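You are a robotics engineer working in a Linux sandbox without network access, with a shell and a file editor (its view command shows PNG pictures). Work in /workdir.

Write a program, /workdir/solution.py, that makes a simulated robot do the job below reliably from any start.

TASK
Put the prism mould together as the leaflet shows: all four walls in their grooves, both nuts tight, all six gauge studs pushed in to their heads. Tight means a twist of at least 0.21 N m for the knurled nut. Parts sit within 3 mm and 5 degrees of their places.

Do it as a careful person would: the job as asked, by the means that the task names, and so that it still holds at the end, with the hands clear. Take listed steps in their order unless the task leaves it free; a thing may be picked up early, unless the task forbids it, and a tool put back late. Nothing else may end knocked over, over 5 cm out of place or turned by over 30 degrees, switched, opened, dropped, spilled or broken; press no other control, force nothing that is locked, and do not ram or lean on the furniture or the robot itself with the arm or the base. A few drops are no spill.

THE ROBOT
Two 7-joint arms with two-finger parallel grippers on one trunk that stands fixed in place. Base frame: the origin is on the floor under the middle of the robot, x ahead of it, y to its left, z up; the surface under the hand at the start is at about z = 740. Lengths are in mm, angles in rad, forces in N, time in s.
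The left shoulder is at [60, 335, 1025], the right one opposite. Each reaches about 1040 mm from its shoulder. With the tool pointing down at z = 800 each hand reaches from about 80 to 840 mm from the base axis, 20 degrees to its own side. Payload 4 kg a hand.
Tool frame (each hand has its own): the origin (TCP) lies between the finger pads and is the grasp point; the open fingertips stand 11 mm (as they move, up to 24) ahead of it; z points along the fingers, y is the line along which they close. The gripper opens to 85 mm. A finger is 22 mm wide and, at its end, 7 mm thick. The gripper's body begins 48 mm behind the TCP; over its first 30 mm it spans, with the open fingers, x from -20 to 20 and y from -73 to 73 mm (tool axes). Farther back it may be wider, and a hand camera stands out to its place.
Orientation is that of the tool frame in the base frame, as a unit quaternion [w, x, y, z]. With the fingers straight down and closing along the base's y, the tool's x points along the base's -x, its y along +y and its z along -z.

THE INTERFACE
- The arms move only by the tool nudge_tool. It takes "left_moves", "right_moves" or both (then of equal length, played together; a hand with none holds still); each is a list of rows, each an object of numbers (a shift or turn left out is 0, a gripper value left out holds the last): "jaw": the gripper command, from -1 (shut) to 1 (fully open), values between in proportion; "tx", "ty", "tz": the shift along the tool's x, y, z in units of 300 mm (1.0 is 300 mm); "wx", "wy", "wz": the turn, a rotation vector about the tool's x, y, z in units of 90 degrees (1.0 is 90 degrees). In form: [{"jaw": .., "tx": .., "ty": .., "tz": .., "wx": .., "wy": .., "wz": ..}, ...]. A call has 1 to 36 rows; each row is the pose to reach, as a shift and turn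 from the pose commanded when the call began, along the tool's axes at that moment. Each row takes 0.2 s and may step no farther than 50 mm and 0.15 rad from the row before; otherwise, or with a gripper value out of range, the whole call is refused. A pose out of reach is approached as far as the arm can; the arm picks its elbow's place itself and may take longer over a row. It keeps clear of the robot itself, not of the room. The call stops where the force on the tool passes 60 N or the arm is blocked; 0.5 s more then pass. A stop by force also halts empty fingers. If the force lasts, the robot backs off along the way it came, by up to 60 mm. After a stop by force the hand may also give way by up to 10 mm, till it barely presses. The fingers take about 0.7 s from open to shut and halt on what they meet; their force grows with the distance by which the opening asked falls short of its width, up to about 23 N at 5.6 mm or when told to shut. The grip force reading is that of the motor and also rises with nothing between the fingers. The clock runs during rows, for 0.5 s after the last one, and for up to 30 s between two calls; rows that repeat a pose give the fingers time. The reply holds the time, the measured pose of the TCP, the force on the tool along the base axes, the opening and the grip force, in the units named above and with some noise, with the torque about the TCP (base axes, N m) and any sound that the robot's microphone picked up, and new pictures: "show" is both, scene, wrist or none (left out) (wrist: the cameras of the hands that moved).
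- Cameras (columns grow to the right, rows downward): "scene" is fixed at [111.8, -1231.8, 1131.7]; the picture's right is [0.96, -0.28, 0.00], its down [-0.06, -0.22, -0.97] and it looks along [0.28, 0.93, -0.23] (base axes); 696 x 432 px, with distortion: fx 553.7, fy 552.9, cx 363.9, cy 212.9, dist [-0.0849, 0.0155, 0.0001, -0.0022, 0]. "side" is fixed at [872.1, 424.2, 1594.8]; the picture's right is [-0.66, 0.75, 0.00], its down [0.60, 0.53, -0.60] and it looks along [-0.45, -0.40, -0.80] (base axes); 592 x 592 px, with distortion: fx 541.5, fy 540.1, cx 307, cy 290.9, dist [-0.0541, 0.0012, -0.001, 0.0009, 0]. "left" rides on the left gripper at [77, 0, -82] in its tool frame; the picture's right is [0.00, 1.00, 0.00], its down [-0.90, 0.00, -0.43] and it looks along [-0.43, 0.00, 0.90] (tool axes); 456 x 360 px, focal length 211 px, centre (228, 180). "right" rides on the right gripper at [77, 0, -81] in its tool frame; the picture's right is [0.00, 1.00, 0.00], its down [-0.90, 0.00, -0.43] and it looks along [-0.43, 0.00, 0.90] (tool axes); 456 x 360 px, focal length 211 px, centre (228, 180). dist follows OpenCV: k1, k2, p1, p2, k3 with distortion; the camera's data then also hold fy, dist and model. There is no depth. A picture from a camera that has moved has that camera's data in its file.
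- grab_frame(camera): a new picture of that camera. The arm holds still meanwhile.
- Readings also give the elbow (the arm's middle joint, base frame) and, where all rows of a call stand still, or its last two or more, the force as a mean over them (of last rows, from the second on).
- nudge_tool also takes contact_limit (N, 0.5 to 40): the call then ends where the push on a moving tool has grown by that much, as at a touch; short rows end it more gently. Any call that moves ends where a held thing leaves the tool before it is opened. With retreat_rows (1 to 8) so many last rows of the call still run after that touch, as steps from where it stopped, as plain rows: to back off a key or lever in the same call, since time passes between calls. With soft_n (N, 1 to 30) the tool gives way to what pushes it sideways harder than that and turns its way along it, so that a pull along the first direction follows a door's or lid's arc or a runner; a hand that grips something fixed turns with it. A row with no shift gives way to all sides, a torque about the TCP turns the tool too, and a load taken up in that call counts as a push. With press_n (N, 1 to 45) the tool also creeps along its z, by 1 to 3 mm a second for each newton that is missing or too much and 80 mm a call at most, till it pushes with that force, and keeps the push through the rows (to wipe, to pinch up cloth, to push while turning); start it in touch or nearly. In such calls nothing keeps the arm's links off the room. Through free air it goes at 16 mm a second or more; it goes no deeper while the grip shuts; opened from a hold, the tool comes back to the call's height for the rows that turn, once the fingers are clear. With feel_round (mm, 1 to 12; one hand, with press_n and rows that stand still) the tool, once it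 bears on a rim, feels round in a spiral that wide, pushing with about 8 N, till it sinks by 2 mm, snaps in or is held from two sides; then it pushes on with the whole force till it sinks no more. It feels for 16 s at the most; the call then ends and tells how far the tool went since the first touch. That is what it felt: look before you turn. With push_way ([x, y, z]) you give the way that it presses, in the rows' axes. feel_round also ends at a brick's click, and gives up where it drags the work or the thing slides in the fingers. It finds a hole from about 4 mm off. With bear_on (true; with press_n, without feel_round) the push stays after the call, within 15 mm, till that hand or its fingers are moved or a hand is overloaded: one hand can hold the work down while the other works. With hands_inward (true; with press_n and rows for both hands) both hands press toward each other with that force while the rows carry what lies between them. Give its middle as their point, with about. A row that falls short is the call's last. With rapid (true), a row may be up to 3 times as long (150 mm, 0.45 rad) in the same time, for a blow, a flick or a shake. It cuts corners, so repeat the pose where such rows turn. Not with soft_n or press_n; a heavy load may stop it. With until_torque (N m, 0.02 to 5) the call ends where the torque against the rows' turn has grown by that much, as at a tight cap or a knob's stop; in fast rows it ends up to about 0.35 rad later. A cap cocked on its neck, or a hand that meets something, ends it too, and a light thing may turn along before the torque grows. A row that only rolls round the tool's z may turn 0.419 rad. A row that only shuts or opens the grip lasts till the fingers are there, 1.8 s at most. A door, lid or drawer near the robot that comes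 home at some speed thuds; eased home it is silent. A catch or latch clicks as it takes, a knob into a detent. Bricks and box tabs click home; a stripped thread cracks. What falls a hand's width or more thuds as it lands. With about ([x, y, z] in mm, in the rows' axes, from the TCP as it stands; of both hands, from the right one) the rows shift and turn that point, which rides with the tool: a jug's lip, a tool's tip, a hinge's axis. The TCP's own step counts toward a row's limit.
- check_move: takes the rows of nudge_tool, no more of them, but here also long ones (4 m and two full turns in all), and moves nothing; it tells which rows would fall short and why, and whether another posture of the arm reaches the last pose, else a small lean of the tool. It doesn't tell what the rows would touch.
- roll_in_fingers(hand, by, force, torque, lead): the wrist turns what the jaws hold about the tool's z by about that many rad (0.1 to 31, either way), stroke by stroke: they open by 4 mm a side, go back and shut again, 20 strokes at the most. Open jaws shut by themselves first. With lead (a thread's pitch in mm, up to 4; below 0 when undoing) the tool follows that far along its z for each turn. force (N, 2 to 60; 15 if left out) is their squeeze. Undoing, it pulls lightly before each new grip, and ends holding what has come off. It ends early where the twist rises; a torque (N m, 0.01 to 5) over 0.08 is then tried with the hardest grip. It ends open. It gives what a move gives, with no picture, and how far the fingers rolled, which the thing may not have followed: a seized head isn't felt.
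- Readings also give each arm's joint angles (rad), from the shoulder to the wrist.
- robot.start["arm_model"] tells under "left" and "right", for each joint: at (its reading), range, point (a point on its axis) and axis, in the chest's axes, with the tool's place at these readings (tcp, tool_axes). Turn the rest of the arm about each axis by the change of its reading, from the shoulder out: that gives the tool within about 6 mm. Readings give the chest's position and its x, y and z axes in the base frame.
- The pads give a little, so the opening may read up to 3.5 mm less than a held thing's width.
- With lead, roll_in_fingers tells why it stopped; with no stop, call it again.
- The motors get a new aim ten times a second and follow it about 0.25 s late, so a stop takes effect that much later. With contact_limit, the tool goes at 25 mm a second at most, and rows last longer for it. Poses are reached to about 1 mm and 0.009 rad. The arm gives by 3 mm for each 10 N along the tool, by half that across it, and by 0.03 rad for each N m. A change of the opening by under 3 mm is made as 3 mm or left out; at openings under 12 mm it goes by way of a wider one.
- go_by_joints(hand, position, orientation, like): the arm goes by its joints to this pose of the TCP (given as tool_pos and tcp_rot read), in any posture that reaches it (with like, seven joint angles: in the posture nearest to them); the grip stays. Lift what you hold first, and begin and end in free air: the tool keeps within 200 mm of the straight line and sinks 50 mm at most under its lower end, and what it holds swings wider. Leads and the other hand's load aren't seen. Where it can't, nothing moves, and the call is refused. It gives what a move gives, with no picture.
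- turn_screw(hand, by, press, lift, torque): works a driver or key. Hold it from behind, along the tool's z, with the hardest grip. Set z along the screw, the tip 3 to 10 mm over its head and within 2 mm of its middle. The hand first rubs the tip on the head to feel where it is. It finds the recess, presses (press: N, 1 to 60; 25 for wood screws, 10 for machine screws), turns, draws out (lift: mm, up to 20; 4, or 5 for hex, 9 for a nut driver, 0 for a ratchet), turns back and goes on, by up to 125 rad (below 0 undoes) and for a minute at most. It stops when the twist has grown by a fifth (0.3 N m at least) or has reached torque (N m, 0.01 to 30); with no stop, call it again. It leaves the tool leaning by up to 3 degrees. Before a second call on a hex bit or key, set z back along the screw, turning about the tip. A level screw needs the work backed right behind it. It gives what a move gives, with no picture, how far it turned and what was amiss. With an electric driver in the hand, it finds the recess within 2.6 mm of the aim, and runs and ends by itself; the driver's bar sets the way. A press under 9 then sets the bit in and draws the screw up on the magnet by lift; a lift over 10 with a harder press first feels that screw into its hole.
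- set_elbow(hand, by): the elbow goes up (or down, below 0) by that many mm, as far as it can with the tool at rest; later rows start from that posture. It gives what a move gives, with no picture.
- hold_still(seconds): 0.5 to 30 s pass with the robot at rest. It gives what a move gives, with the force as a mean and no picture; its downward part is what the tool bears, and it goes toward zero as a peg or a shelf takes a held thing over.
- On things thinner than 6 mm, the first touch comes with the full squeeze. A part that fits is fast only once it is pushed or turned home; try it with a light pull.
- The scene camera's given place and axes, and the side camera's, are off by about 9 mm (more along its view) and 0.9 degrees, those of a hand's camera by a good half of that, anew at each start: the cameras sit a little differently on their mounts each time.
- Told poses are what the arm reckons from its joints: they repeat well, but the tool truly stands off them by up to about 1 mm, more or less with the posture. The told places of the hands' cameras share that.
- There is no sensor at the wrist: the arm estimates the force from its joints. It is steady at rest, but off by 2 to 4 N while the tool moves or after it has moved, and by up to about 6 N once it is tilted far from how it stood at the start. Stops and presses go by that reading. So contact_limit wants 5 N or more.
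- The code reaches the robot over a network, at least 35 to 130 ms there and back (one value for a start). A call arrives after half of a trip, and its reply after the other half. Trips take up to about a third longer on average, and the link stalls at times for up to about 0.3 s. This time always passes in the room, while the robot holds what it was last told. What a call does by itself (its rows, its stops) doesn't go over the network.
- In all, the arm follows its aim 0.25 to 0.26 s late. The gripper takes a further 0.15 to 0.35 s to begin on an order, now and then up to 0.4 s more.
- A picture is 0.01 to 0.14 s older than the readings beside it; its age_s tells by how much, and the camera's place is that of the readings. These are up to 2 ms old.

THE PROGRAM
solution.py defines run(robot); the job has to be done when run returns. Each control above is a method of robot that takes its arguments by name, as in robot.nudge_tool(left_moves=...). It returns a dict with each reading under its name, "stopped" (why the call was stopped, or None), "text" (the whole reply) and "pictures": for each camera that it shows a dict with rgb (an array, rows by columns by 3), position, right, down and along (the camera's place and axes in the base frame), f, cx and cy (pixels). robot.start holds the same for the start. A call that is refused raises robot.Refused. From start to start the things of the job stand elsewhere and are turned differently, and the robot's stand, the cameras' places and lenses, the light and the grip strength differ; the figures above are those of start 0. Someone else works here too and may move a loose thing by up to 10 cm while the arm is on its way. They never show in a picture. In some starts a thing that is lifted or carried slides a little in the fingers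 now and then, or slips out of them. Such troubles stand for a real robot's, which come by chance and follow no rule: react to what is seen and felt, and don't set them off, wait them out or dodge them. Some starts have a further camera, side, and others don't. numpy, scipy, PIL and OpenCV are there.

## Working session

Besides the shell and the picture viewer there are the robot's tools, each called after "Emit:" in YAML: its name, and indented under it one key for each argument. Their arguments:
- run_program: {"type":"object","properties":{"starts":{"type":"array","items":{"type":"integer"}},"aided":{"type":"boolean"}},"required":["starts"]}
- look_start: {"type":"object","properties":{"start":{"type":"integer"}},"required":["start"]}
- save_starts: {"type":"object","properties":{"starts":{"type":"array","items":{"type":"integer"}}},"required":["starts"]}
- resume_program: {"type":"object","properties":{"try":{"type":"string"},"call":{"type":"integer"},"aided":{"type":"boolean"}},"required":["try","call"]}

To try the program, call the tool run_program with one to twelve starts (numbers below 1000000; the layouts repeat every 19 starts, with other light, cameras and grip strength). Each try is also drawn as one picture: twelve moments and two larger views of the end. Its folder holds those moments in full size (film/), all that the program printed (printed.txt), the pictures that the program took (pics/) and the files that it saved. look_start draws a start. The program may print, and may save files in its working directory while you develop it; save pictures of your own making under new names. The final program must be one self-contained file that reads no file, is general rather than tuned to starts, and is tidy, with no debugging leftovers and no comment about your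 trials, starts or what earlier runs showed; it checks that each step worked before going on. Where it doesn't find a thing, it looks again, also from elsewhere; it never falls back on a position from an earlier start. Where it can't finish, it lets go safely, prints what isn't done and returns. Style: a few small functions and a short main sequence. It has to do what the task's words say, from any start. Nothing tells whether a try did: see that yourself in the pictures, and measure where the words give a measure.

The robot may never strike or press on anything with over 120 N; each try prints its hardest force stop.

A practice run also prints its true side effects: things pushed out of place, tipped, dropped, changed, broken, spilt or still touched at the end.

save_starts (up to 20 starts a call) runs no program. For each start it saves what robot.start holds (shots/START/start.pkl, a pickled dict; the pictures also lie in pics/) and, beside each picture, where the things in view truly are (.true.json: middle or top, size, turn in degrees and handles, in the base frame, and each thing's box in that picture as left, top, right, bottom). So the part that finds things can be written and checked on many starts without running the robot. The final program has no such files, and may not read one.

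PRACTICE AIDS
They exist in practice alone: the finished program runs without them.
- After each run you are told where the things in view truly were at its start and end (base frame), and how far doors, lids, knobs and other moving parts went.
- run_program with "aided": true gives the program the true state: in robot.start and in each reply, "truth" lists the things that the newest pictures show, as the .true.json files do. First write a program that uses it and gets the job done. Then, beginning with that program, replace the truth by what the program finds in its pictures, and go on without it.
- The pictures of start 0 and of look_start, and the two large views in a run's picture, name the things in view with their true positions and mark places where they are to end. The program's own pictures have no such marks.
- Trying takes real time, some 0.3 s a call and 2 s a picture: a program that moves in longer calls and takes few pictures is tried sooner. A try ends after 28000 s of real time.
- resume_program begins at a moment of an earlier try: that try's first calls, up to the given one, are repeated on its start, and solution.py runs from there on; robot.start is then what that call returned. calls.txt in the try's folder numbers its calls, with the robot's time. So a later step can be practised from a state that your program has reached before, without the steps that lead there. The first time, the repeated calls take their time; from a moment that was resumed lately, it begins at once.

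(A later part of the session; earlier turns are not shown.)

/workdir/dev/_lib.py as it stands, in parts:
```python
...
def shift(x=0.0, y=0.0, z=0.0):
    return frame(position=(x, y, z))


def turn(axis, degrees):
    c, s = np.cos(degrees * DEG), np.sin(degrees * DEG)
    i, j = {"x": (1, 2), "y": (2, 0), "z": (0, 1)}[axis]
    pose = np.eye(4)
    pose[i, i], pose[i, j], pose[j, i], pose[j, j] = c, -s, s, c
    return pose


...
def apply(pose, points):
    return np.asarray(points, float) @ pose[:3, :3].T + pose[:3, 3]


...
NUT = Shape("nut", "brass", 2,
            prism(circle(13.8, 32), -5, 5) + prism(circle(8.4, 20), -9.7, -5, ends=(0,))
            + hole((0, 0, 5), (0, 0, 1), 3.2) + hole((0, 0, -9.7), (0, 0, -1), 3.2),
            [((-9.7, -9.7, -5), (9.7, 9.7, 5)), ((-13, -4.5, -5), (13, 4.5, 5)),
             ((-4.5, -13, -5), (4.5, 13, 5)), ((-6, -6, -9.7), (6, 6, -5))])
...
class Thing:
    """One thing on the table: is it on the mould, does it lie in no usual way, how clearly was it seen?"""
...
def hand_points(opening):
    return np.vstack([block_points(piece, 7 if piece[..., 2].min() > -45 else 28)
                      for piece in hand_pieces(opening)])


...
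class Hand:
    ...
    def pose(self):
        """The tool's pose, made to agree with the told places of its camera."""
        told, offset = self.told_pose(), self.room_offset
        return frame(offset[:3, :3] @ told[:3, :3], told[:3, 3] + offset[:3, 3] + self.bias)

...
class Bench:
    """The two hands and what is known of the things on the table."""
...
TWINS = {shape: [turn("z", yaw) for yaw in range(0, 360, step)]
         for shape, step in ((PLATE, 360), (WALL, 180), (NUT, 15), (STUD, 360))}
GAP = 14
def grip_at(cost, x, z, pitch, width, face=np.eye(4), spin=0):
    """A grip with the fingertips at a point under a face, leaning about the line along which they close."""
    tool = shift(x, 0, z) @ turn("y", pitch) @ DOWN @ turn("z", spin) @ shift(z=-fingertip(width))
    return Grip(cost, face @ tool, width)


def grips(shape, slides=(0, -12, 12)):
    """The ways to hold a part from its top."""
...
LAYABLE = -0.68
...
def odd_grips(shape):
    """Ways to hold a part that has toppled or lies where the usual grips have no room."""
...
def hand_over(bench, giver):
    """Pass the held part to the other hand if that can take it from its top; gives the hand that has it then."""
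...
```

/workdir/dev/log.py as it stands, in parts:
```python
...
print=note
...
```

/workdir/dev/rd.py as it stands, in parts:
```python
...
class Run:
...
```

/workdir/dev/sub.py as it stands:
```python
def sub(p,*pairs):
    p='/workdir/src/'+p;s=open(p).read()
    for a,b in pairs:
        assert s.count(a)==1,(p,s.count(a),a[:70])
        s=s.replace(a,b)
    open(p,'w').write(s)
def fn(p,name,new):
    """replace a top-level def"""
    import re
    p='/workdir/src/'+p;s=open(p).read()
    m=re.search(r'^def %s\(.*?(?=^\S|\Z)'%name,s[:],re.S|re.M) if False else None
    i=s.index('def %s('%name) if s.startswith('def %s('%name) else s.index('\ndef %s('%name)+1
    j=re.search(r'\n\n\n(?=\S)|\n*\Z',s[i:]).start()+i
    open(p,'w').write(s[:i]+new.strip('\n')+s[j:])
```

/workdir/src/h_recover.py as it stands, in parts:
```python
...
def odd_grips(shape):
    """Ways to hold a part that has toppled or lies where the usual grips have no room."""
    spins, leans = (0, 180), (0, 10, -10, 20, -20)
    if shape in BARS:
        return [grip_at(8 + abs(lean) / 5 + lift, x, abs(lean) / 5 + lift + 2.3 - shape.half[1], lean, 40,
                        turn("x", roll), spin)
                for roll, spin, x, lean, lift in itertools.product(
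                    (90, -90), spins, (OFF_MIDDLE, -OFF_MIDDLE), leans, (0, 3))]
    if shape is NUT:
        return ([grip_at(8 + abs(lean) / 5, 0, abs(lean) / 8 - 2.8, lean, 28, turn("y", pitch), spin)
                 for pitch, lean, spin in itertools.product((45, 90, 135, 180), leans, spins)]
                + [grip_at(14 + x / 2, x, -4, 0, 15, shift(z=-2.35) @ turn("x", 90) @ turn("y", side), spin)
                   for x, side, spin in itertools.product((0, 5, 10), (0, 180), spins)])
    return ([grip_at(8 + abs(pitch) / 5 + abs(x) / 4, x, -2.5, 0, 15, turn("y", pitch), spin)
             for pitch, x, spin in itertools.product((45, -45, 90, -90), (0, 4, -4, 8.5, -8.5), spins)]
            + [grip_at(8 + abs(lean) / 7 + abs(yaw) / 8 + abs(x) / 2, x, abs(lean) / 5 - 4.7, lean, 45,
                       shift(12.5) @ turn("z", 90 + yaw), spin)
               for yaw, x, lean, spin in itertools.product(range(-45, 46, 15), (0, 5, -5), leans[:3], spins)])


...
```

```bash
cd /workdir; cat src/a_frames.py src/b_shapes.py src/d_hand.py
```

```text
"""Assembles the prism mould in the leaflet's order: end plates, nuts, walls, gauge studs.

Every part is found in the hand cameras' pictures by fitting its edges. Poses are 4x4
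matrices in mm. Long parts lie along their own x axis and are gripped across their y axis.
"""
import itertools
from collections import namedtuple
from contextlib import suppress
from functools import cached_property, lru_cache, partial

import cv2
import numpy as np
from numpy.linalg import inv, norm
from scipy.ndimage import gaussian_filter1d
from scipy.spatial import cKDTree
from scipy.spatial.transform import Rotation

TABLE = 740.0
DEG = np.pi / 180


class Trouble(Exception):
    """A step did not work out."""


# ---------------------------------------------------------------- frames

def frame(rotation=np.eye(3), position=(0, 0, 0)):
    pose = np.eye(4)
    pose[:3, :3], pose[:3, 3] = rotation, position
    return pose


def shift(x=0.0, y=0.0, z=0.0):
    return frame(position=(x, y, z))


def turn(axis, degrees):
    c, s = np.cos(degrees * DEG), np.sin(degrees * DEG)
    i, j = {"x": (1, 2), "y": (2, 0), "z": (0, 1)}[axis]
    pose = np.eye(4)
    pose[i, i], pose[i, j], pose[j, i], pose[j, j] = c, -s, s, c
    return pose


def twist(v):
    """The pose given by a shift (mm) and a rotation vector (rad)."""
    return frame(Rotation.from_rotvec(v[3:]).as_matrix(), v[:3])


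def twist_of(pose):
    return np.r_[pose[:3, 3], Rotation.from_matrix(pose[:3, :3]).as_rotvec()]


def apart(a, b):
    """Distance (mm) and angle (degrees) between two poses."""
    v = twist_of(inv(a) @ b)
    return norm(v[:3]), norm(v[3:]) / DEG


def nearest(poses, target):
    """The pose that is turned most nearly as the target is."""
    return min(poses, key=lambda pose: apart(pose, target)[1])


def heading(position, direction):
    """The frame whose x axis points along a direction and whose y axis is level."""
    x, y, z = direction
    return shift(*position) @ turn("z", np.arctan2(y, x) / DEG) @ turn("y", -np.arctan2(z, np.hypot(x, y)) / DEG)


def upright(pose):
    """The level frame at a pose, with its x axis turned as that of the pose."""
    return heading(pose[:3, 3], pose[:3, 0] * (1, 1, 0))


def apply(pose, points):
    return np.asarray(points, float) @ pose[:3, :3].T + pose[:3, 3]


def unit(v):
    return v / (norm(v, axis=-1, keepdims=True) + 1e-12)


def dot(a, b):
    return (a * b).sum(-1)


def cheapest(options):
    """The option whose first item, its cost, is least."""
    return min(options, key=lambda option: option[0], default=(np.inf,))


def spread(mm, degrees):
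    """Standard deviations of a pose along and about its own axes."""
    return np.r_[np.array(mm, float), np.array(degrees, float) * DEG] + 1e-6


DOWN = turn("y", 180)


# ---------------------------------------------------------------- shapes

def circle(radius, corners=24):
    angles = np.arange(corners) * 2 * np.pi / corners
    return radius * np.c_[np.cos(angles), np.sin(angles)]


def rectangle(x, y):
    return np.array([(-x, -y), (x, -y), (x, y), (-x, y)], float)


def edge(a, b, face1, face2, inner, spacing):
    """Samples of an edge: point, direction, the two faces' normals, weight off the outline."""
    count = max(1 if norm(b - a) < 9 else 6, int(norm(b - a) / spacing))
    return [np.r_[a + (b - a) * (k + 0.5) / count, unit(b - a), face1, face2, inner]
            for k in range(count)]


def prism(outline, low, high, axis=2, inner=1.0, ends=(0, 1), spacing=3.0):
    """Edge samples of a counter-clockwise outline drawn out along an axis."""
    def lift(uv, w):
        return np.roll(np.r_[uv, w], axis + 1)

    along = unit(np.roll(outline, -1, 0) - outline)
    out = np.c_[along[:, 1], -along[:, 0]]
    samples = []
    for i, a in enumerate(outline):
        b = outline[(i + 1) % len(outline)]
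        for end in ends:
            w = (low, high)[end]
            samples += edge(lift(a, w), lift(b, w), lift(out[i], 0), lift((0, 0), 2 * end - 1),
                            inner, spacing)
        if out[i - 1] @ along[i] < 0:
            sharp = out[i - 1] @ out[i] < 0.9
            samples += edge(lift(a, low), lift(a, high), lift(out[i - 1], 0), lift(out[i], 0),
                            inner * sharp, spacing)
    return samples


def hole(centre, normal, radius):
    normal = np.array(normal, float)
    u, v = np.roll(abs(normal), 1), np.roll(abs(normal), 2)
    return [np.r_[centre + radius * (c * u + s * v), c * v - s * u, normal, normal, 1.0]
            for c, s in circle(1, 10)]


class Shape:
    """A kind of thing: its colour, the axis that tells how it faces, edge samples and boxes for its bulk."""

    def __init__(self, name, colour, facing, samples, boxes, bevel=0.0):
        self.name, self.colour, self.facing, self.bevel = name, colour, facing, bevel
        self.samples = np.array(samples)
        self.points, self.boxes = self.samples[:, :3], np.array(boxes, float)
        low, high = self.boxes[0]
        self.half = -low
        grid = np.array(list(itertools.product(np.linspace(0.08, 0.92, 7), (0.3, 0.7), (0.3, 0.7))))
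        self.inside = low + grid * (high - low)
        self.top = np.c_[self.inside[::2, :2], np.full(len(grid) // 2, high[2])]


GROOVES = (-75, -25, 25, 75)
GAUGE_HOLES = (-50, 0, 50)
BASE_THICKNESS = 14.0


def base_shape():
    samples = prism(rectangle(110, 105), -BASE_THICKNESS, 0, inner=0, spacing=4)
    boxes = [((-110, -105, -BASE_THICKNESS), (110, 105, 0))]
    for x, y in itertools.product((-92, 92), (-88, 88)):
        height = 55 if x * y < 0 else 20
        boxes.append(((x - 3, y - 3, 0), (x + 3, y + 3, height)))
    return Shape("base", "dark", 2, samples, boxes, bevel=1.8)


def plate_shape():
    notches = [(x + dx, y) for x in GROOVES[::-1]
               for dx, y in ((5.4, 8), (5.4, 3.7), (-5.4, 3.7), (-5.4, 8))]
    outline = np.array([(-102, -8), (102, -8), (102, 8)] + notches + [(-102, 8)])
    samples = prism(outline, -20, 20)
    for sign in (-1, 1):
        for x in (-92, 92):
            samples += hole((x, 0, 20 * sign), (0, 0, sign), 3.3)
        for x in GAUGE_HOLES:
            samples += hole((x, 8 * sign, 0), (0, sign, 0), 3.2)
    cuts = [-102] + [x + dx for x in GROOVES for dx in (-5.4, 5.4)] + [102]
    lands = [((a, 0, -20), (b, 8, 20)) for a, b in zip(cuts[::2], cuts[1::2])]
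    return Shape("end plate", "blue", 1, samples, [((-102, -8, -20), (102, 3.7, 20))] + lands, bevel=0.4)


def leaflet_shape():
    up = np.array([0, 0, 1.0])
    rules = [((x, -141, 0), (x, 115, 0)) for x in (-101, 0, 101)] + [((-202, y, 0), (202, y, 0)) for y in (-13, 115)]
    printed = [sample for a, b in np.array(rules, float) for sample in edge(a, b, up, up, 1.0, 10)]
    return Shape("leaflet", "paper", 1, prism(rectangle(210, 148.5), -2, 0, ends=(1,), spacing=10) + printed,
                 [((-210, -148.5, -2), (210, 148.5, 0))])


BASE = base_shape()
PLATE = plate_shape()
WALL = Shape("wall", "steel", 1, prism(rectangle(83.2, 4.8), -20, 20), [((-84, -5, -20), (84, 5, 20))], bevel=0.6)
STUD = Shape("gauge stud", "brass", 0,
             prism(circle(8.08, 6), -10, 10, axis=0, spacing=2)
             + prism(circle(3, 16), 10, 33, axis=0, ends=(), spacing=2),
             [((-10, -6, -6), (10, 6, 6)), ((10, -2, -2), (35, 2, 2))])
NUT = Shape("nut", "brass", 2,
            prism(circle(13.8, 32), -5, 5) + prism(circle(8.4, 20), -9.7, -5, ends=(0,))
            + hole((0, 0, 5), (0, 0, 1), 3.2) + hole((0, 0, -9.7), (0, 0, -1), 3.2),
            [((-9.7, -9.7, -5), (9.7, 9.7, 5)), ((-13, -4.5, -5), (13, 4.5, 5)),
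             ((-4.5, -13, -5), (4.5, 13, 5)), ((-6, -6, -9.7), (6, 6, -5))])
LEAFLET = leaflet_shape()
BARS = (PLATE, WALL)


class Thing:
    """One thing on the table: is it on the mould, does it lie in no usual way, how clearly was it seen?"""

    def __init__(self, shape, pose):
        self.shape, self.pose = shape, pose
        self.placed, self.askew, self.score = False, False, 0.0

    @property
    def at(self):
        return self.pose[:3, 3]

    @property
    def lowest(self):
        points = apply(self.pose, self.shape.points)
        return points[points[:, 2].argmin()]

    def distance(self, points):
        """How far each point is from the thing's bulk; below zero inside it."""
        local = apply(inv(self.pose), points)[:, None]
        out = np.maximum(self.shape.boxes[:, 0] - local, local - self.shape.boxes[:, 1])
        return (norm(np.maximum(out, 0), axis=2) + np.minimum(out.max(2), 0)).min(1)

    def hides(self, points, eye, margin):
        """Which points the thing, grown by the margin, covers as seen from the eye."""
        local = apply(inv(self.pose), points)[:, None]
        ray = apply(inv(self.pose), eye) - local + 1e-9
        a = (self.shape.boxes[:, 0] - margin - local) / ray
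        b = (self.shape.boxes[:, 1] + margin - local) / ray
        enter, leave = np.minimum(a, b).max(2), np.maximum(a, b).min(2)
        return ((enter < leave) & (leave > 0) & (enter < 1)).any(1)


def fingertip(opening):
    """How far the fingertips stand ahead of the TCP."""
    return np.sqrt(57.15 ** 2 - (opening / 2 - 5) ** 2) - 32.5


def hand_pieces(opening):
    """The hand as tapered blocks, each between two levels of (x range, y range, z); fingers first."""
    tip, h = fingertip(opening), opening / 2
    finger = [(11, h, h + 7, tip), (11, h, h + 8, tip - 6), (11, h, h + 14, tip - 8), (11, h, h + 14, tip - 37)]
    inner_link = [(19.5, h, h + 12, tip - 40), (19.5, 5, 22, -70)]
    outer_link = [(9, h, h + 14, tip - 35), (10, h + 5, h + 33, tip - 50), (9, 15, 73, -62), (9, 15, 68, -90)]
    pieces = [[((-x, x), (side * a, side * b), z) for x, a, b, z in pair]
              for side in (-1, 1) for link in (finger, inner_link, outer_link) for pair in zip(link, link[1:])]
    pieces.append([((-20, 20), (-20, 20), -52), ((-20, 20), (-42, 42), -85)])
    for xs, y, near, far in (((-57, 40), 38, -85, -125), ((60, 100), 16, -82, -120),
                             ((-40, 80), 50, -130, -180), ((-48, 48), 48, -180, -340)):
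        pieces.append([(xs, (-y, y), near), (xs, (-y, y), far)])
    return [np.array([[[(x, y, z) for y in ys] for x in xs] for xs, ys, z in piece]) for piece in pieces]


def block_points(corners, spacing):
    """Points spread through a block given by its 2 x 2 x 2 corners."""
    for axis in range(3):
        a, b = np.take(corners, 0, axis), np.take(corners, 1, axis)
        steps = np.linspace(0, 1, 2 + int(norm(b - a, axis=-1).max() / spacing))
        corners = np.stack([a + (b - a) * s for s in steps], axis)
    return corners.reshape(-1, 3)


@lru_cache
def hand_points(opening):
    return np.vstack([block_points(piece, 7 if piece[..., 2].min() > -45 else 28)
                      for piece in hand_pieces(opening)])


# ---------------------------------------------------------------- arms

UPPER_ARM, FOREARM, WRIST_TO_TCP, LONGEST_SPAN = 420.8, 314.3, 309.5, 728.0
FULL_OPENING, EMPTY = 85.0, 2.5
PARKED_JOINTS = [-0.55, 0.16, 0.0, 1.64, 0.0, 1.345, 2.29]


def split_turn(pose):
    """A tool's orientation as a yaw (degrees) and a lean from straight down (rotation vector)."""
    axis = np.cross((0, 0, -1), pose[:3, 2])
    lean = unit(axis) * np.arccos(np.clip(-pose[2, 2], -1, 1))
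    upright = Rotation.from_rotvec(-lean).as_matrix() @ pose[:3, :3]
    return np.arctan2(-upright[1, 0], -upright[0, 0]) / DEG, lean


def tool_pose(position, yaw, lean=(0, 0, 0)):
    return twist(np.r_[position, lean]) @ turn("z", yaw) @ DOWN


def between(a, b, mm=40.0, radians=0.13, windings=0, ease=False):
    """Poses from a to b in a straight line, in steps no longer than those given."""
    (yaw_a, lean_a), (yaw_b, lean_b) = split_turn(a), split_turn(b)
    swing = (yaw_b - yaw_a + 180) % 360 - 180 + 360 * windings
    count = max(norm(b[:3, 3] - a[:3, 3]) / mm, (abs(swing) * DEG + norm(lean_b - lean_a)) / radians)
    steps = np.ones(max(1, int(np.ceil(count))))
    if ease and len(steps) > 1:
        steps = np.r_[0.4, steps, 0.4]
    return [tool_pose(a[:3, 3] + s * (b[:3, 3] - a[:3, 3]), yaw_a + s * swing, lean_a + s * (lean_b - lean_a))
            for s in np.cumsum(steps) / steps.sum()]


class Hand:
    """One arm with its gripper and camera."""

    def __init__(self, robot, side):
        self.robot, self.side = robot, side
        self.sign = 1 if side == "left" else -1
        self.shoulder = np.add(robot.start["chest position"], robot.start["arm_model"][side]["point"][1])
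        self.reply = robot.start
        self.mount, self.bias, self.calibrated = CAMERA_MOUNT, np.zeros(3), False
        self.mismatches, self.room_offset, self.tool_offset = [], np.eye(4), np.eye(4)
        self.held = self.grip = None
        self.first_view = self.view()
        self.aim = self.pose

    def read(self, name):
        return np.array(self.reply[f"{self.side}_{name}"])

    def told_pose(self):
        w, x, y, z = self.read("tcp_rot")
        return frame(Rotation.from_quat([x, y, z, w]).as_matrix(), self.read("tool_pos"))

    @property
    def pose(self):
        """The tool's pose, made to agree with the told places of its camera."""
        told, offset = self.told_pose(), self.room_offset
        return frame(offset[:3, :3] @ told[:3, :3], told[:3, 3] + offset[:3, 3] + self.bias)

    @property
    def opening(self):
        return float(self.read("grip_width"))

    def view(self):
        """The newest picture. Its told place is off that of the tool by a part fixed in the room
        and a part that turns with the tool."""
        view, told = View(self, self.reply["pictures"][self.side]), self.told_pose()
        mismatch = twist_of(frame(view.told[:3, :3] @ told[:3, :3].T, view.told[:3, 3] - told[:3, 3]))
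        self.mismatches.append(np.c_[np.eye(3), told[:3, :3], mismatch[:3], mismatch[3:]])
        terms, sums = np.hsplit(np.vstack(self.mismatches), [6])
        parts = np.linalg.solve(terms.T @ terms + np.diag([0.05] * 3 + [0.01] * 3), terms.T @ sums)
        self.room_offset, self.tool_offset = twist(parts[:3].T.ravel()), twist(parts[3:].T.ravel())
        return view

    def nudge(self, steps, opening=None, **options):
        """Play poses given relative to the tool; tells whether they ran without a stop."""
        rows = []
        for step in steps:
            v = twist_of(step) / np.repeat([300, np.pi / 2], 3)
            rows.append(dict(zip(("tx", "ty", "tz", "wx", "wy", "wz"), v.tolist())))
            if opening is not None:
                rows[-1]["jaw"] = float(np.clip(2 * opening / FULL_OPENING - 1, -1, 1))
        self.reply = self.robot.nudge_tool(**{f"{self.side}_moves": rows}, **options)
        self.track(self.aim @ steps[-1])
        if self.held and self.opening < EMPTY:
            raise Trouble(f"the {self.release().shape.name} slipped out")
        return not self.reply["stopped"]

    def release(self):
        """Note that the hand holds nothing now; gives what it held."""
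        part, self.held = self.held, None
        if part:
            part.pose = self.pose @ inv(self.grip)
        return part

    def track(self, aim):
        """Keep a smoothed estimate of the commanded pose, which the arm follows in coarse steps."""
        distance, angle = apart(aim, self.pose)
        if distance > 3 or angle > 1.2 or self.reply["stopped"]:
            self.aim = self.pose
        else:
            self.aim = aim @ twist(twist_of(inv(aim) @ self.pose) * np.repeat([0.4, 0.2], 3))

    def look(self):
        self.nudge([np.eye(4)], show="wrist")
        return self.view()

    def set_opening(self, opening):
        self.nudge([np.eye(4)] * 2, opening)

    def follow(self, path, opening=None, **options):
        """Go through poses given in the base frame; tells whether the last one was reached."""
        for chunk in np.array_split(path, -(-len(path) // 36)):
            if not self.nudge(inv(self.aim) @ chunk, opening, **options):
                return False
            distance, angle = apart(self.pose, chunk[-1])
            if distance > 6 or angle > 3:
                return False
        return True

    def move(self, target, mm=40.0, radians=0.13, **options):
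        return self.follow(between(self.aim, target, mm, radians, ease=True), **options)

    def unwind(self, pose):
        """Go to a pose by the joints, into the posture in which the arm is parked."""
        x, y, z, w = Rotation.from_matrix(pose[:3, :3]).as_quat().tolist()
        self.reply = self.robot.go_by_joints(hand=self.side, position=pose[:3, 3].tolist(),
                                             orientation=[w, x, y, z], like=PARKED_JOINTS)
        self.aim = self.pose

    def within_reach(self, pose):
        """The pose, leaned away from the shoulder as far as it takes to reach it."""
        outward = np.cross((0, 0, -1), unit(np.r_[(pose[:3, 3] - self.shoulder)[:2], 0]))
        for lean in np.arange(0, 45, 0.5):
            leaned = frame(twist(np.r_[0, 0, 0, outward * lean * DEG])[:3, :3] @ pose[:3, :3], pose[:3, 3])
            if self.posture(leaned)[0] < LONGEST_SPAN:
                break
        return leaned

    def posture(self, pose):
        """With the elbow up: the shoulder's distance to the wrist, the wrist's bend and its spin."""
        axis = pose[:3, 2]
        span = pose[:3, 3] - WRIST_TO_TCP * axis - self.shoulder
        length = norm(span)
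        along = span / length
        up = unit(np.array([0, 0, 1.0]) - along * along[2])
        cosine = np.clip((length ** 2 + FOREARM ** 2 - UPPER_ARM ** 2) / (2 * length * FOREARM), -1, 1)
        forearm = along * cosine - up * np.sqrt(1 - cosine ** 2)
        spin = np.arctan2(forearm @ pose[:3, 1], forearm @ pose[:3, 0])
        return length, np.arccos(forearm @ axis), -spin

    def strain(self, pose):
        """How awkward a pose is for the arm: 0 is easy, infinite is out of reach."""
        length, bend, spin = self.posture(pose)
        if not 270 < length < LONGEST_SPAN + 8 or not 0.25 < bend < 1.95 or abs(spin) > 2.88:
            return np.inf
        return (max(0, length - 690) / 12 + 20 * (length > LONGEST_SPAN)
                + max(0, abs(spin) - 2.5) * 4 + max(0, bend - 1.8) * 10)

    def sweep(self, corners):
        """A path through the poses that turns the way round which the last joint allows."""
        spin = self.sign * self.read("joint angles")[6]
        path, here = [], self.aim
        for corner in corners:
            options = []
            for windings in (0, -1, 1):
                leg = between(here, corner, windings=windings, ease=True)
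                spins = np.unwrap([spin] + [self.posture(pose)[2] for pose in [here] + leg])
                options.append((abs(spins[-1]), spins[-1], leg))
            _, spin, leg = min(options, key=lambda option: option[0])
            path, here = path + leg, corner
        return path
```

```bash
cd /workdir; cat src/e_bench.py; cat dev/t_drop.py dev/t_nut.py dev/n6.py
```

```text
# ---------------------------------------------------------------- knowing the table

RESTS = {BASE: [shift(z=TABLE + BASE_THICKNESS)], LEAFLET: [shift(z=TABLE + 132.7) @ turn("x", 59.3)],
         PLATE: [shift(z=TABLE + 20)], WALL: [shift(z=TABLE + 20), shift(z=TABLE + 26)],
         NUT: [shift(z=TABLE + 9.7)], STUD: [shift(z=TABLE + 7)]}
COUNTS = {LEAFLET: 1, PLATE: 2, WALL: 4, NUT: 2, STUD: 6}
MOUNT_PLAY = spread((5, 5, 5), (0.6, 0.6, 0.6))
BASE_PLAY = spread((10, 10, 0.3), (0, 0, 3))
OVER_ALL = TABLE + 82


class Bench:
    """The two hands and what is known of the things on the table."""

    def __init__(self, robot):
        self.robot = robot
        self.hands = [Hand(robot, "right"), Hand(robot, "left")]
        self.things, self.lost, self.unclear, self.overviews, self.failed_grips = [], [], [], [], []

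    @property
    def base(self):
        return self.things[0]

    @property
    def mould(self):
        return [thing for thing in self.things if thing.placed]

    def loose(self, shape):
        return [thing for thing in self.things if thing.shape is shape and not (thing.placed or thing.askew)]

    def missing(self, shape):
        return COUNTS[shape] - sum(thing.shape is shape for thing in self.things)

    def move_mould(self, pose):
        change = pose @ inv(self.base.pose)
        for part in self.mould:
            part.pose = change @ part.pose

    def other(self, hand):
        return self.hands[hand is self.hands[0]]

    def bare(self, points):
        """Whether the pictures show empty table at all of these points."""
        votes = np.zeros(len(points))
        for view in self.overviews:
            where = view.index(view.project(points))
            votes += view.free[where] * np.where(view.colours["table"][where], 1, -0.5)
        return (votes > 0).all()

    def vacate(self, part):
        """Note that the table is bare where a part lay directly on it."""
        for view in self.overviews if part.lowest[2] < TABLE + 3 else ():
            view.colours["table"] |= view.silhouette(part, 12)

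    def clearance(self, points, but=None):
        """The least distance from the points to the table top or to a thing."""
        least = points[:, 2].min(initial=np.inf) - TABLE
        for thing in self.things:
            near = norm(points - thing.at, axis=1) < norm(thing.shape.boxes, axis=2).max() + 30
            if thing is not but and near.any():
                least = min(least, thing.distance(points[near]).min())
        return least


def carried_points(hand):
    """Points of the hand and of what it holds, in the tool's frame."""
    points = hand_points(round(hand.opening) if hand.held else FULL_OPENING)
    if hand.held:
        points = np.vstack([points, apply(inv(hand.grip), hand.held.shape.points)])
    return points


def raised(hand, pose, floor=OVER_ALL):
    """The pose, lifted till the hand and its load are above the floor."""
    return hand.within_reach(shift(z=max(0, floor - apply(pose, carried_points(hand))[:, 2].min())) @ pose)


def travel(bench, hand, target, opening=None):
    """Bring the tool to a pose over the top of everything, going round the leaflet if need be."""
    def drawn_back(pose):
        return shift(x=min(0, 520 - pose[0, 3])) @ pose

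    points = carried_points(hand)
    if not hand.move(raised(hand, hand.aim), 20):
        raise Trouble("the hand is held back")
    for floor, detour in ((OVER_ALL, False), (OVER_ALL, True), (OVER_ALL + 100, True), (OVER_ALL + 200, True)):
        start, end = raised(hand, hand.aim, floor), raised(hand, target, floor)
        path = hand.sweep([start, drawn_back(start), drawn_back(end), end] if detour else [end])
        if min(bench.clearance(apply(pose, points), hand.held) for pose in path) > 7:
            break
    else:
        raise Trouble("there is no free way for the hand")
    if not hand.follow(path + between(end, target, 25, ease=True), opening):
        raise Trouble("the arm did not get where it was sent")


def park(bench, hand):
    """Bring an empty hand to the side, and its arm back into the usual posture if it has left that."""
    parking = tool_pose((380, hand.sign * 520, 1060), hand.sign * 80)
    with suppress(Trouble):
        if apart(hand.pose, parking)[0] > 20:
            travel(bench, hand, parking, FULL_OPENING)
    if apart(hand.pose, parking)[0] > 20 or abs(hand.read("joint angles") - PARKED_JOINTS).max() > 1.3:
        note("unwind", hand.side, hand.pose[:3, 3], hand.read("joint angles"))
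        hand.move(shift(z=max(0, 1000 - hand.aim[2, 3])) @ hand.aim, 20, contact_limit=30)
        if hand.pose[2, 3] < 900:
            raise Trouble("the hand is held back")
        hand.unwind(parking)
        note("unwound", hand.pose[:3, 3], hand.read("joint angles"))


def take_over(bench, hand):
    """Get the other hand out of the way."""
    park(bench, bench.other(hand))


def view_of(bench, hand, point, distance, yaw):
    """A picture of a point from about the given distance and side."""
    outward = np.cross((0, 0, -1), unit(np.r_[(point - hand.shoulder)[:2], 0]))
    options = []
    for swing, lean in itertools.product((0, 20, -20, 40, -40, 70, -70), (0, 10, 20, 30, 40)):
        pose = tool_pose((0, 0, 0), yaw + swing, outward * lean * DEG)
        pose[:3, 3] = point - apply(pose @ CAMERA_MOUNT, unit(np.array([0, -0.33, 1])) * distance)
        if bench.clearance(apply(pose, carried_points(hand))) > 25:
            options.append((hand.strain(pose) + abs(swing) / 20 + lean / 10, pose))
    if cheapest(options)[0] == np.inf:
        return []
    travel(bench, hand, cheapest(options)[1], FULL_OPENING)
    return [hand.look()]


def side_views(bench, hand, offsets):
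    """Pictures from where the hand is and from either side of that."""
    middle, views = hand.aim, []
    sideways = unit(middle[:3, 1] * (1, 1, 0))
    for offset in offsets:
        pose = hand.within_reach(shift(*sideways * offset) @ middle)
        if offset == 0 or bench.clearance(apply(pose, carried_points(hand)), hand.held) > 5:
            hand.move(pose, 20)
            views.append(hand.look())
    return views


def overview(bench, hand, swing):
    """Pictures of the hand's half of the table."""
    take_over(bench, hand)
    stations = ((460, 430, 90), (720, 420, 40), (720, 130, 0), (430, 170, 90))
    return [view for x, y, yaw in stations
            for view in view_of(bench, hand, np.array([x, hand.sign * y, TABLE]), 385, hand.sign * (yaw + swing))]


def find_base(views):
    """The base, seen by a camera that is not yet calibrated."""
    hand, trials = views[0].hand, []
    guesses = [thing for view in views for thing in find(BASE, RESTS[BASE], [view], 1, least=0.3)]
    for guess, quarter in itertools.product(sorted(guesses, key=lambda thing: -thing.score)[:4], (0, 90)):
        pose = guess.pose @ turn("z", quarter)
        share = fit([Thing(BASE, pose)], views, BASE_PLAY, reaches=(10, 7, 5, 3, 2, 1.3), mount_sigma=MOUNT_PLAY)
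        trials.append((-share, pose))
        hand.mount = CAMERA_MOUNT
    if not trials:
        raise Trouble("the base is not in sight")
    return Thing(BASE, cheapest(trials)[1])


def calibrate(bench, hand, views, swing):
    """Find how the camera sits on the hand from these pictures and more of the base; gives all of them."""
    base = find_base(views)
    for yaw in (20, 110, 200, 280):
        views = views + view_of(bench, hand, base.at, 290, hand.sign * (yaw + swing))
    share = fit([base], views, BASE_PLAY, reaches=(20, 14, 10, 7, 5, 3, 2, 1.3, 1.3), mount_sigma=MOUNT_PLAY)
    note("calibrate", hand.side, share, base.at)
    if share < 0.8:
        hand.mount = CAMERA_MOUNT
        raise Trouble("the pictures of the base do not agree")
    hand.calibrated = base.placed = True
    if bench.things and norm(bench.base.at - base.at) < 4:
        hand.bias = (bench.base.at - base.at) * (1, 1, 0)
        hand.aim = hand.pose
    else:
        bench.things = [base]
    return views


def see_mould(bench, views, play=1.0):
    """Measure where the mould stands, and tell how well the pictures agree with that."""
    level = shift(z=RESTS[BASE][0][2, 3] - bench.base.at[2]) @ upright(bench.base.pose) @ inv(bench.base.pose)
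    landmarks = [part for part in bench.mould if part.shape in (BASE, PLATE)]
    others = [thing for thing in bench.things if thing is not views[0].hand.held and thing not in landmarks]
    group = [Thing(part.shape, level @ part.pose) for part in landmarks]
    share = fit(group, views, spread((play, play, 1), (0.15, 0.15, 0.3 * play)), others=others)
    note("mould", share, fmt(inv(bench.base.pose) @ group[0].pose), group[0].at)
    bench.move_mould(group[0].pose)
    return share


def find_mould(bench, views):
    """Find the mould where it was or wherever it has been moved to."""
    before, trials = bench.base.pose, []
    for pose in [before] + [base.pose for base in find(BASE, RESTS[BASE], views, 2, least=0.3)]:
        bench.move_mould(nearest([pose @ turn("z", yaw) for yaw in range(0, 360, 90)], before))
        see_mould(bench, views, 1 if pose is before else 4)
        trials.append((-see_mould(bench, views) - 0.03 * (pose is before), bench.base.pose))
    doubt, pose = cheapest(trials)
    bench.move_mould(pose if doubt < -0.55 else before)
    if doubt >= -0.55:
        raise Trouble("the mould is not in sight")


def among(thing, things):
    return any(other.shape is thing.shape and norm((other.at - thing.at) * (1, 1, 0.5)) < 5 for other in things)


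def take_stock(bench, views):
    """Find the loose things. After the first time, only those that still lie where they did are taken as
    found; the other finds, and the last places of what has gone, are kept for a closer look."""
    before, first = [thing for thing in bench.things if not thing.placed], not bench.overviews
    resting = [thing for thing in before if not thing.askew]
    lost = [thing for thing in bench.lost if bench.missing(thing.shape)]
    bench.things, bench.unclear, bench.overviews = bench.mould + bench.loose(LEAFLET), [], views
    for shape in COUNTS:
        for thing in find(shape, RESTS[shape], views, bench.missing(shape), bench.things, least=0.45):
            sure = among(thing, resting) or (thing.score > CLEAR_SIGHT and (first or shape is LEAFLET))
            (bench.things if sure else bench.unclear).append(thing)
        note("stock", shape.name, *[f"{t.at.round()} {t.score:.2f}{'?' * (t in bench.unclear)}" for t in bench.things + bench.unclear if t.shape is shape and not t.placed])
    bench.lost = [thing for thing in before if not among(thing, bench.things)] + lost


def look_round(bench, swing):
    """Find the mould and the loose things."""
    views = []
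    for hand in bench.hands:
        park(bench, hand)
    for hand in bench.hands:
        seen = overview(bench, hand, swing)
        views += seen if hand.calibrated else calibrate(bench, hand, seen + [hand.first_view] * (not swing), swing)
    find_mould(bench, views)
    take_stock(bench, views)
# dev only: drops at random points of the carry, to try the recovery
import os
_start=int(os.getcwd().split('start')[-1])
_rng=np.random.default_rng(_start)
_travel=travel
_drop=dict(armed=False,n=0)
def travel(bench,hand,target,opening=None):
    if not(_drop['armed'] and hand.held): return _travel(bench,hand,target,opening)
    _drop['armed']=False;follow=hand.follow;calls=[0]
    def f(path,opening=None,**o):
        calls[0]+=1
        if calls[0]==1: return follow(path,opening,**o)
        P=np.array([p[:3,3] for p in path]);s=np.r_[0,np.cumsum(norm(np.diff(P,axis=0),axis=1))]
        k=int(np.searchsorted(s,s[-1]*(1-_rng.uniform()**1.5)));k=min(max(k,1),len(path)-1)
        if k>20: follow(path[:k-20],opening,**o);path=path[k-20:];k=20
        path=(list(path)+[path[-1]]*4)[:k+3];rows=[]
        for i,st in enumerate(inv(hand.aim)@np.array(path)):
            v=twist_of(st)/np.repeat([300,np.pi/2],3);rows.append(dict(zip(("tx","ty","tz","wx","wy","wz"),v.tolist())))
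            if i>=k-2: rows[-1]['jaw']=float(2*(hand.opening+8)/85-1)
        hand.reply=hand.robot.nudge_tool(**{hand.side+'_moves':rows});hand.aim=hand.pose;_drop['n']+=1
        print('DROP',_drop['n'],hand.held.shape.name,apply(inv(bench.base.pose),(hand.pose@inv(hand.grip))[:3,3]),hand.pose[:3,3])
        hand.set_opening(0)
        raise Trouble('injected drop did not empty the hand')
    hand.follow=f
    try: _travel(bench,hand,target,opening)
    finally: del hand.follow
_insert=insert
_odds={PLATE:.45,NUT:.6,WALL:.55,STUD:.35}
def insert(bench,hand,place):
    _drop['armed']=_start>=100 and _rng.uniform()<_odds[place.shape]
    _insert(bench,hand,place)
if _start>=100:
    def tighten(hand): hand.release()
    _check=check
    def check(bench,hand,place,part):
        if part.shape is NUT:
            place.local=shift(z=8)@place.local
            hand.move(raised(hand,hand.aim),15,opening=FULL_OPENING);return 0
        return _check(bench,hand,place,part)
_run=run
_look_round=look_round
class Enough(BaseException): pass
def look_round(bench,swing):
    _state['rounds']=_state.get('rounds',0)+1
    if _state['rounds']>_drop['n']+5 or _state['t']>2700: raise Enough()
    _look_round(bench,swing)
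def run(robot):
    try: _run(robot)
    except BaseException: print(traceback.format_exc())
# dev only: drop the nut again and again, tilted, to try the recovery
_n=dict(left=5)
_insert2=insert
def insert(bench,hand,place):
    if place.shape is NUT and _n['left']:
        _n['left']-=1
        p=bench.base.at+_rng.uniform(-1,1,3)*(130,200,0);p[0]=max(p[0],430);p[2]=_rng.uniform(850,880)
        lean=unit(np.cross((0,0,-1),unit(np.r_[(p-hand.shoulder)[:2],0])))*_rng.uniform(0,.6)
        travel(bench,hand,hand.within_reach(tool_pose(p,hand.sign*_rng.uniform(30,150),lean)))
        _drop['n']+=1;print('DROP',_drop['n'],hand.pose[:3,3])
        hand.set_opening(hand.opening+8);hand.set_opening(0)
    if place.shape is NUT and sum(t.shape is NUT for t in bench.mould): _insert2(bench,hand,place);raise Enough()
    _insert2(bench,hand,place)
_odds.update({PLATE:0,NUT:0})
from rd import *
import _lib
R=Run('020_start110');vi=int(sys.argv[1])
for i in range(2,18): R.view(i)
b=Bench.__new__(Bench);b.hands=[R.H['right'],R.H['left']];b.things=R.things(vi);b.failed_grips=[];b.overviews=[];b.lost=[];b.unclear=[]
V=[R.view(i) for i in range(vi-3,vi+1)];part=find_fallen(NUT,V,b.things)[0];print(inv(b.base.pose)@part.pose,part.score)
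b.things.append(part)
for g in odd_grips(NUT):
    if g.width<20:
        for pr,a in approaches(NUT,g):
            t=part.pose@a
            if t[2,2]<-.95 and g.cost>18:
                P=apply(t,hand_points(29));k=np.argmin(np.min([x.distance(P) for x in b.mould],0))
                print(g.cost,split_turn(t)[1]/DEG,'%.1f'%b.clearance(P,part),hand_points(29)[k],[h.strain(t) for h in b.hands])
        pass
ims=[]
for v,i in zip(V,range(vi-3,vi+1)):
    p=v.project(part.at).astype(int);im=cv2.copyMakeBorder(R.E[i]['picture']['rgb'][...,::-1],60,60,60,60,0)[p[1]:p[1]+120,p[0]:p[0]+120];ims.append(cv2.resize(im,(240,240),interpolation=cv2.INTER_CUBIC))
sheet(ims,4,'/workdir/view/a.png')
m=best_move(b,part,part.pose,[Move(g.cost,h,g) for h in b.hands for g in odd_grips(NUT)]);print('best',m.cost)
```

```bash
cd /workdir/dev; cat > /tmp/e.py <<'E'
from sub import *
sub('h_recover.py',('''                + [grip_at(14 + x / 2, x, -4, 0, 15, shift(z=-2.35) @ turn("x", 90) @ turn("y", side), spin)
                   for x, side, spin in itertools.product((0, 5, 10), (0, 180), spins)])''','''                + [grip_at(14 + abs(x) / 2, x, -4, 0, 15, shift(z=-2.35) @ turn("x", 90), spin)
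                   for x, spin in itertools.product((0, 5, -5, 10, -10), spins)])'''))
E
cp /tmp/e.py e_tmp.py; python3 e_tmp.py; cd ..; ./build.sh log t_drop t_nut; cd dev; python3 n6.py 143 | tail -20; cat rd.py; cat n4.py
```

```text
[[ -0.04   0.28   0.96  25.58]
 [ -0.12   0.95  -0.28 -65.61]
 [ -0.99  -0.12  -0.    13.79]
 [  0.     0.     0.     1.  ]] 0.7248883056222594
19.0 [ 6.65 -2.22  0.  ] -5.8 [-11.    18.    23.85] [np.float64(0.0), np.float64(0.0)]
19.0 [-7.77  1.9   0.  ] -5.8 [-11.    14.5   10.05] [np.float64(0.2291900204890709), np.float64(0.0)]
19.0 [ 6.65 -2.22  0.  ] -5.8 [ 11.   -18.    23.85] [np.float64(0.0), np.float64(0.0)]
19.0 [-7.77  1.9   0.  ] -5.8 [ 11.   -14.5   10.05] [np.float64(0.0), np.float64(0.0)]
19.0 [ 6.65 -2.22  0.  ] 6.8 [-11.    28.5   15.85] [np.float64(0.0), np.float64(0.0)]
19.0 [-7.77  1.9   0.  ] 2.9 [-11.    28.5   -7.35] [np.float64(0.17252887834455422), np.float64(0.0)]
19.0 [ 6.65 -2.22  0.  ] 6.8 [ 11.   -28.5   15.85] [np.float64(0.0), np.float64(0.0)]
19.0 [-7.77  1.9   0.  ] 2.9 [ 11.   -28.5   -7.35] [np.float64(0.0), np.float64(0.0)]
best 19.175362309609035
from off import *
SH={s.name:s for s in(BASE,PLATE,WALL,NUT,STUD,LEAFLET)}
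def entries(run):
    f=open(f'/workdir/runs/{run}/views.pkl','rb');E=[]
    while True:
        try: E.append(pickle.load(f))
        except (EOFError,pickle.UnpicklingError): break
    return E
class Run:
    def __init__(s,run):
        s.E=entries(run);r=Rb();r.start=pickle.load(open(f'/workdir/runs/{run}/start.pkl','rb'));r.start['pictures']={e['side']:e['picture'] for e in s.E[:2]}
        s.H={k:Hand(r,k) for k in('left','right')}
        for e in s.E:
            if e['cal']: s.H[e['side']].mount=e['mount'];s.H[e['side']].calibrated=True
    def view(s,i):
        e=s.E[i];h=s.H[e['side']];h.reply=dict(e['reply'],pictures={e['side']:e['picture']});return h.view()
    def things(s,i):
        out=[]
        for n,p,pl in s.E[i]['things']: t=Thing(SH[n],p);t.placed=pl;out.append(t)
        return out
    def raw(s,i):
        im=s.E[i]['picture']['rgb'][...,::-1].copy();cv2.putText(im,str(i),(5,15),0,.5,(0,0,255),1);return im
if __name__=='__main__':
    R=Run(sys.argv[1]);cols=int(sys.argv[2]);sc=float(sys.argv[3]);ims=[]
    for a in sys.argv[4:]:
        if a.endswith('d'):
            i=int(a[:-1]);T=R.things(min(i+1,len(R.E)-1));v=R.view(i)
            if R.E[i]['held']:
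                j=min(i+1,len(R.E)-1);g=R.E[j]['grip'] if R.E[j]['held'] else R.E[i]['grip'];P=v.tool@inv(g)
                min([t for t in T if t.shape.name==R.E[i]['held'] and not t.placed],key=lambda t:norm(t.at-P[:3,3])).pose=P
            ims.append(cv2.resize(draw(v,[t for t in T if t.shape is not LEAFLET],3,T),None,fx=sc/3,fy=sc/3,interpolation=cv2.INTER_AREA))
        else: ims.append(cv2.resize(R.raw(int(a)),None,fx=sc,fy=sc,interpolation=cv2.INTER_CUBIC))
    sheet(ims,cols,'/workdir/view/a.png')
from rd import *
import _lib
_lib.note=lambda *a:print('     ',*a)
class Stop(Exception): pass
def fake_travel(*a,**k): raise Stop()
_lib.travel=fake_travel
for run,vi,at in (('017_start104',184,(514,-21,763)),('017_start104',207,(554,-77,763)),('017_start115',53,(750,-110,753)),('017_start118',156,(472.6,63.7,753)),('017_start105',57,(321,-47,763))):
    R=Run(run)
    for i in range(2,18): R.view(i)
    b=Bench.__new__(Bench);b.hands=[R.H['right'],R.H['left']];b.things=R.things(vi);b.failed_grips=[];b.overviews=[R.view(i) for i in range(2,18)];b.lost=[];b.unclear=[Thing(NUT,shift(*at))];b.unclear[0].score=.8
    print(b.base.at);V=[R.view(i) for i in range(vi-3,vi+1)];_lib.views_round=lambda *a:V
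    pl=leaflet_places(b)[2];t0=time.time();part=search(b,pl,0);b.things.append(part);t1=time.time()
    ways=grips(NUT)+odd_grips(NUT)*part.askew
    m=best_move(b,part,part.pose,[Move(g.cost,h,g) for h in b.hands for g in ways])
    print(run,part.at,part.askew,part.pose[2,2].round(2),'cost %.1f'%m.cost,m.hand and (m.hand.side,m.grip.width,m.grip.pose[2,2].round(2),split_turn(part.pose@m.approach)[1]/DEG),'t %.0f %.0f'%(t1-t0,time.time()-t1))
    if m.hand and m.grip.pose[2,2]>LAYABLE:
        h=m.hand;h.held,h.grip=part,m.grip.pose;h.reply=dict(h.reply);h.reply[h.side+'_grip_width']=m.grip.width
        try: print('    kept by',hand_over(b,h).side)
        except Stop: pass
```

```bash
cd /workdir; for s in 118 106; do echo == $s; grep -n -E "DROP|==|fallen\?|gripped|hand over|Looking|held" runs/020_start$s/dbg.txt | cut -c1-170 | tail -22; done
```

```text
== 118
123: 130  280.4 == nut right [ 363.65 -221.    749.61] width 28 cost 0.56 lean [-0.  0.  0.]
127: 140  304.0 gripped 28.10 37.8 [0.14 0.10 0.26 | -0.16 -0.31 0.01]
129: 141  304.8 held [-0.63 0.27 -0.02 | 0.00 0.00 0.00] 28.10 [ 0.3 -2.4 -2.4]
130: 144  314.7 DROP 1 [ 476.91 -170.82  851.07]
131: 146  317.7 Looking again: the nut slipped out
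159: 192  412.3 fallen? nut 0.87 4 [ 467.98 -243.07  749.61] [0. 0. 1.] True
161: 192  412.3 == nut right [ 522.19 -459.96  749.67] width 28 cost 0.57 lean [-0.  0.  0.]
165: 201  438.4 gripped 27.10 37.7 [-0.56 -0.13 0.06 | 0.12 0.07 0.18]
167: 202  439.2 held [-0.24 0.21 -0.02 | 0.00 0.00 -0.00] 27.10 [-0.5  1.4 -3.3]
168: 206  452.1 DROP 2 [517.01  92.6  875.25]
169: 208  454.9 Looking again: the nut slipped out
193: 254  559.8 fallen? nut 0.84 4 [426.11  80.08 744.97] [ 0.  0. -1.] True
198: 268  584.4 fallen? wall 0.67 2 [ 275.59 -528.97  828.12] [-0.63 -0.16 -0.76] False
199: 268  584.4 fallen? wall 0.59 1 [271.78  -0.17 814.37] [-0.78  0.3  -0.54] False
200: 268  584.4 fallen? wall 0.51 1 [729.11  18.37 801.41] [ 0.48 -0.34 -0.81] False
201: 268  584.4 fallen? wall 0.49 2 [ 263.37 -530.49  825.48] [-0.63 -0.3  -0.71] False
202: 268  584.4 fallen? wall 0.42 1 [373.6   50.88 810.83] [ 0.62  0.08 -0.78] False
207: 282  613.5 fallen? wall 0.80 3 [363.77 115.76 759.86] [-0. -0.  1.] True
208: 282  613.5 == nut right [426.11  80.08 744.97] width 28 cost 8.00 lean [-0. -0. -0.]
214: 296  657.3 gripped 27.10 37.6 [0.01 0.29 -0.17 | -0.30 -0.13 0.28]
216: 297  658.1 held [-0.31 -0.00 0.01 | -0.00 -0.00 0.00] 27.10 [-0.1  0.8 -2. ]
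218: 302  672.7 held [-0.02 0.00 -0.05 | 0.00 -0.03 -0.00] 27.10 [ 1.4 -0.9 -0.6]
== 106
113: 118  267.5 held [0.27 -0.01 0.07 | -0.01 -0.02 0.02] 16.00 [-2.2  0.3 -0.2]
123: 128  284.3 == nut right [ 733.34 -195.24  749.53] width 28 cost 0.69 lean [0. 0. 0.]
127: 136  301.5 gripped 26.90 26.3 [0.12 0.10 -0.52 | 0.04 -0.11 -0.29]
129: 137  302.3 held [0.14 -0.01 -0.02 | 0.00 0.00 -0.00] 26.90 [-0.7 -1.   2.8]
130: 140  309.3 DROP 1 [486.47  73.05 854.76]
131: 142  312.4 Looking again: the nut slipped out
155: 184  399.7 fallen? nut 0.81 4 [490.5   76.11 763.34] [-0.04  0.01  1.  ] False
156: 184  399.7 == nut right [490.5   76.11 763.34] width 28 cost 0.92 lean [-0.98  2.01  0.  ]
162: 198  430.5 gripped 27.50 25.3 [-0.04 -0.03 -0.38 | -0.31 0.09 -0.05]
164: 199  431.3 held [0.31 0.10 -0.01 | -0.00 0.00 -0.00] 27.50 [ 0.1 -1.2  4.5]
166: 203  441.7 held [-0.05 -0.02 0.16 | -0.00 1.68 -0.00] 27.50 [0.1 0.2 1. ]
170: 207  449.8 == nut right [415.   70.  749.7] width 28 cost 0.56 lean [ 0. -0.  0.]
174: 215  463.1 gripped 27.50 25.6 [-0.41 -0.18 0.47 | -0.08 0.19 -0.10]
176: 216  463.9 held [0.27 0.18 -0.02 | 0.00 0.00 -0.00] 27.50 [-0.5 -0.7  2.9]
177: 220  476.6 DROP 2 [539.81 -90.04 852.55]
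178: 222  479.4 Looking again: the nut slipped out
210: 275  620.2 fallen? nut 0.79 3 [ 491.06 -127.83  752.48] [-0.99 -0.12  0.  ] False
215: 287  637.6 fallen? gauge stud 0.80 4 [ 466.98 -134.9   746.9 ] [0. 0. 1.] True
216: 287  637.6 == nut right [ 491.06 -127.83  752.48] width 28 cost 9.94 lean [-6.51 21.03  0.  ]
222: 299  662.4 gripped 27.50 25.8 [0.11 -0.07 -0.49 | -0.11 0.14 0.01]
224: 300  663.2 held [1.15 -0.11 0.01 | -0.00 0.00 0.00] 27.50 [0.5 0.7 1.1]
226: 304  672.2 held [-0.00 0.04 0.12 | 0.00 0.53 -0.00] 27.50 [-1.8  0.2  3. ]
```

```bash
cd /workdir/dev; cat > n7.py <<'E'
from rd import *
import _lib
_lib.note=lambda *a:None
class Stop(Exception): pass
def fake_travel(*a,**k): raise Stop()
_lib.travel=fake_travel
R=Run('020_start118')
b=Bench.__new__(Bench);b.hands=[R.H['right'],R.H['left']]
for shape in (NUT,):
  for g in odd_grips(shape):
    if g.pose[2,2]<LAYABLE: continue
    out=[]
    for w in (g.width,g.width-0.9):
        h=b.hands[0];h.held,h.grip=Thing(shape,np.eye(4)),g.pose;h.reply=dict(h.reply);h.reply[h.side+'_grip_width']=w
        def fingers(tool, width): return np.vstack([apply(tool, hand_points(round(width) + gap)) for gap in (0, GAP)])
        T=cKDTree(fingers(g.pose,w));cl=max(T.query(fingers(tw@q.pose,q.width))[0].min() for q in grips(shape) for tw in TWINS[shape] if (tw@q.pose)[2,2]<-.999)
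        try: hand_over(b,h);out.append('NO %.1f'%cl)
        except Stop: out.append('ok %.1f'%cl)
    if g.pose[1,1]>-.5 and g.pose[2,1]<.5: print(shape.name,g.width,round(g.cost,1),g.pose[:3,2].round(2),out)
E
python3 n7.py
```

```text
nut 28 10.0 [-0.82  0.   -0.57] ['NO 1.2', 'NO 1.5']
nut 28 12.0 [-0.91  0.   -0.42] ['NO 1.8', 'NO 2.0']
nut 28 8.0 [-1.  0. -0.] ['NO 3.0', 'NO 2.5']
nut 28 10.0 [-0.98  0.    0.17] ['NO 3.0', 'NO 2.5']
nut 28 10.0 [-0.98  0.   -0.17] ['NO 3.1', 'NO 2.5']
nut 28 12.0 [-0.94  0.    0.34] ['NO 3.1', 'NO 2.6']
nut 28 12.0 [-0.94  0.   -0.34] ['NO 3.0', 'NO 2.5']
nut 28 8.0 [-0.71  0.    0.71] ['NO 3.2', 'NO 2.8']
nut 28 10.0 [-0.57  0.    0.82] ['NO 3.5', 'NO 3.1']
nut 28 10.0 [-0.82  0.    0.57] ['NO 3.1', 'NO 2.6']
nut 28 12.0 [-0.42  0.    0.91] ['NO 3.5', 'NO 3.1']
nut 28 12.0 [-0.91  0.    0.42] ['NO 3.1', 'NO 2.6']
nut 28 8.0 [-0.  0.  1.] ['ok 4.3', 'ok 4.0']
nut 28 10.0 [0.17 0.   0.98] ['ok 3.8', 'NO 3.5']
nut 28 10.0 [-0.17  0.    0.98] ['ok 3.8', 'NO 3.5']
nut 28 12.0 [0.34 0.   0.94] ['NO 3.8', 'NO 3.3']
nut 28 12.0 [-0.34  0.    0.94] ['NO 3.8', 'NO 3.3']
nut 15 14.0 [ 0.  1. -0.] ['NO 3.2', 'NO 3.1']
nut 15 16.5 [ 0.  1. -0.] ['NO 2.3', 'NO 2.1']
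nut 15 16.5 [ 0.  1. -0.] ['NO 2.3', 'NO 2.1']
nut 15 19.0 [ 0.  1. -0.] ['NO 1.7', 'NO 1.5']
nut 15 19.0 [ 0.  1. -0.] ['NO 1.7', 'NO 1.5']
```

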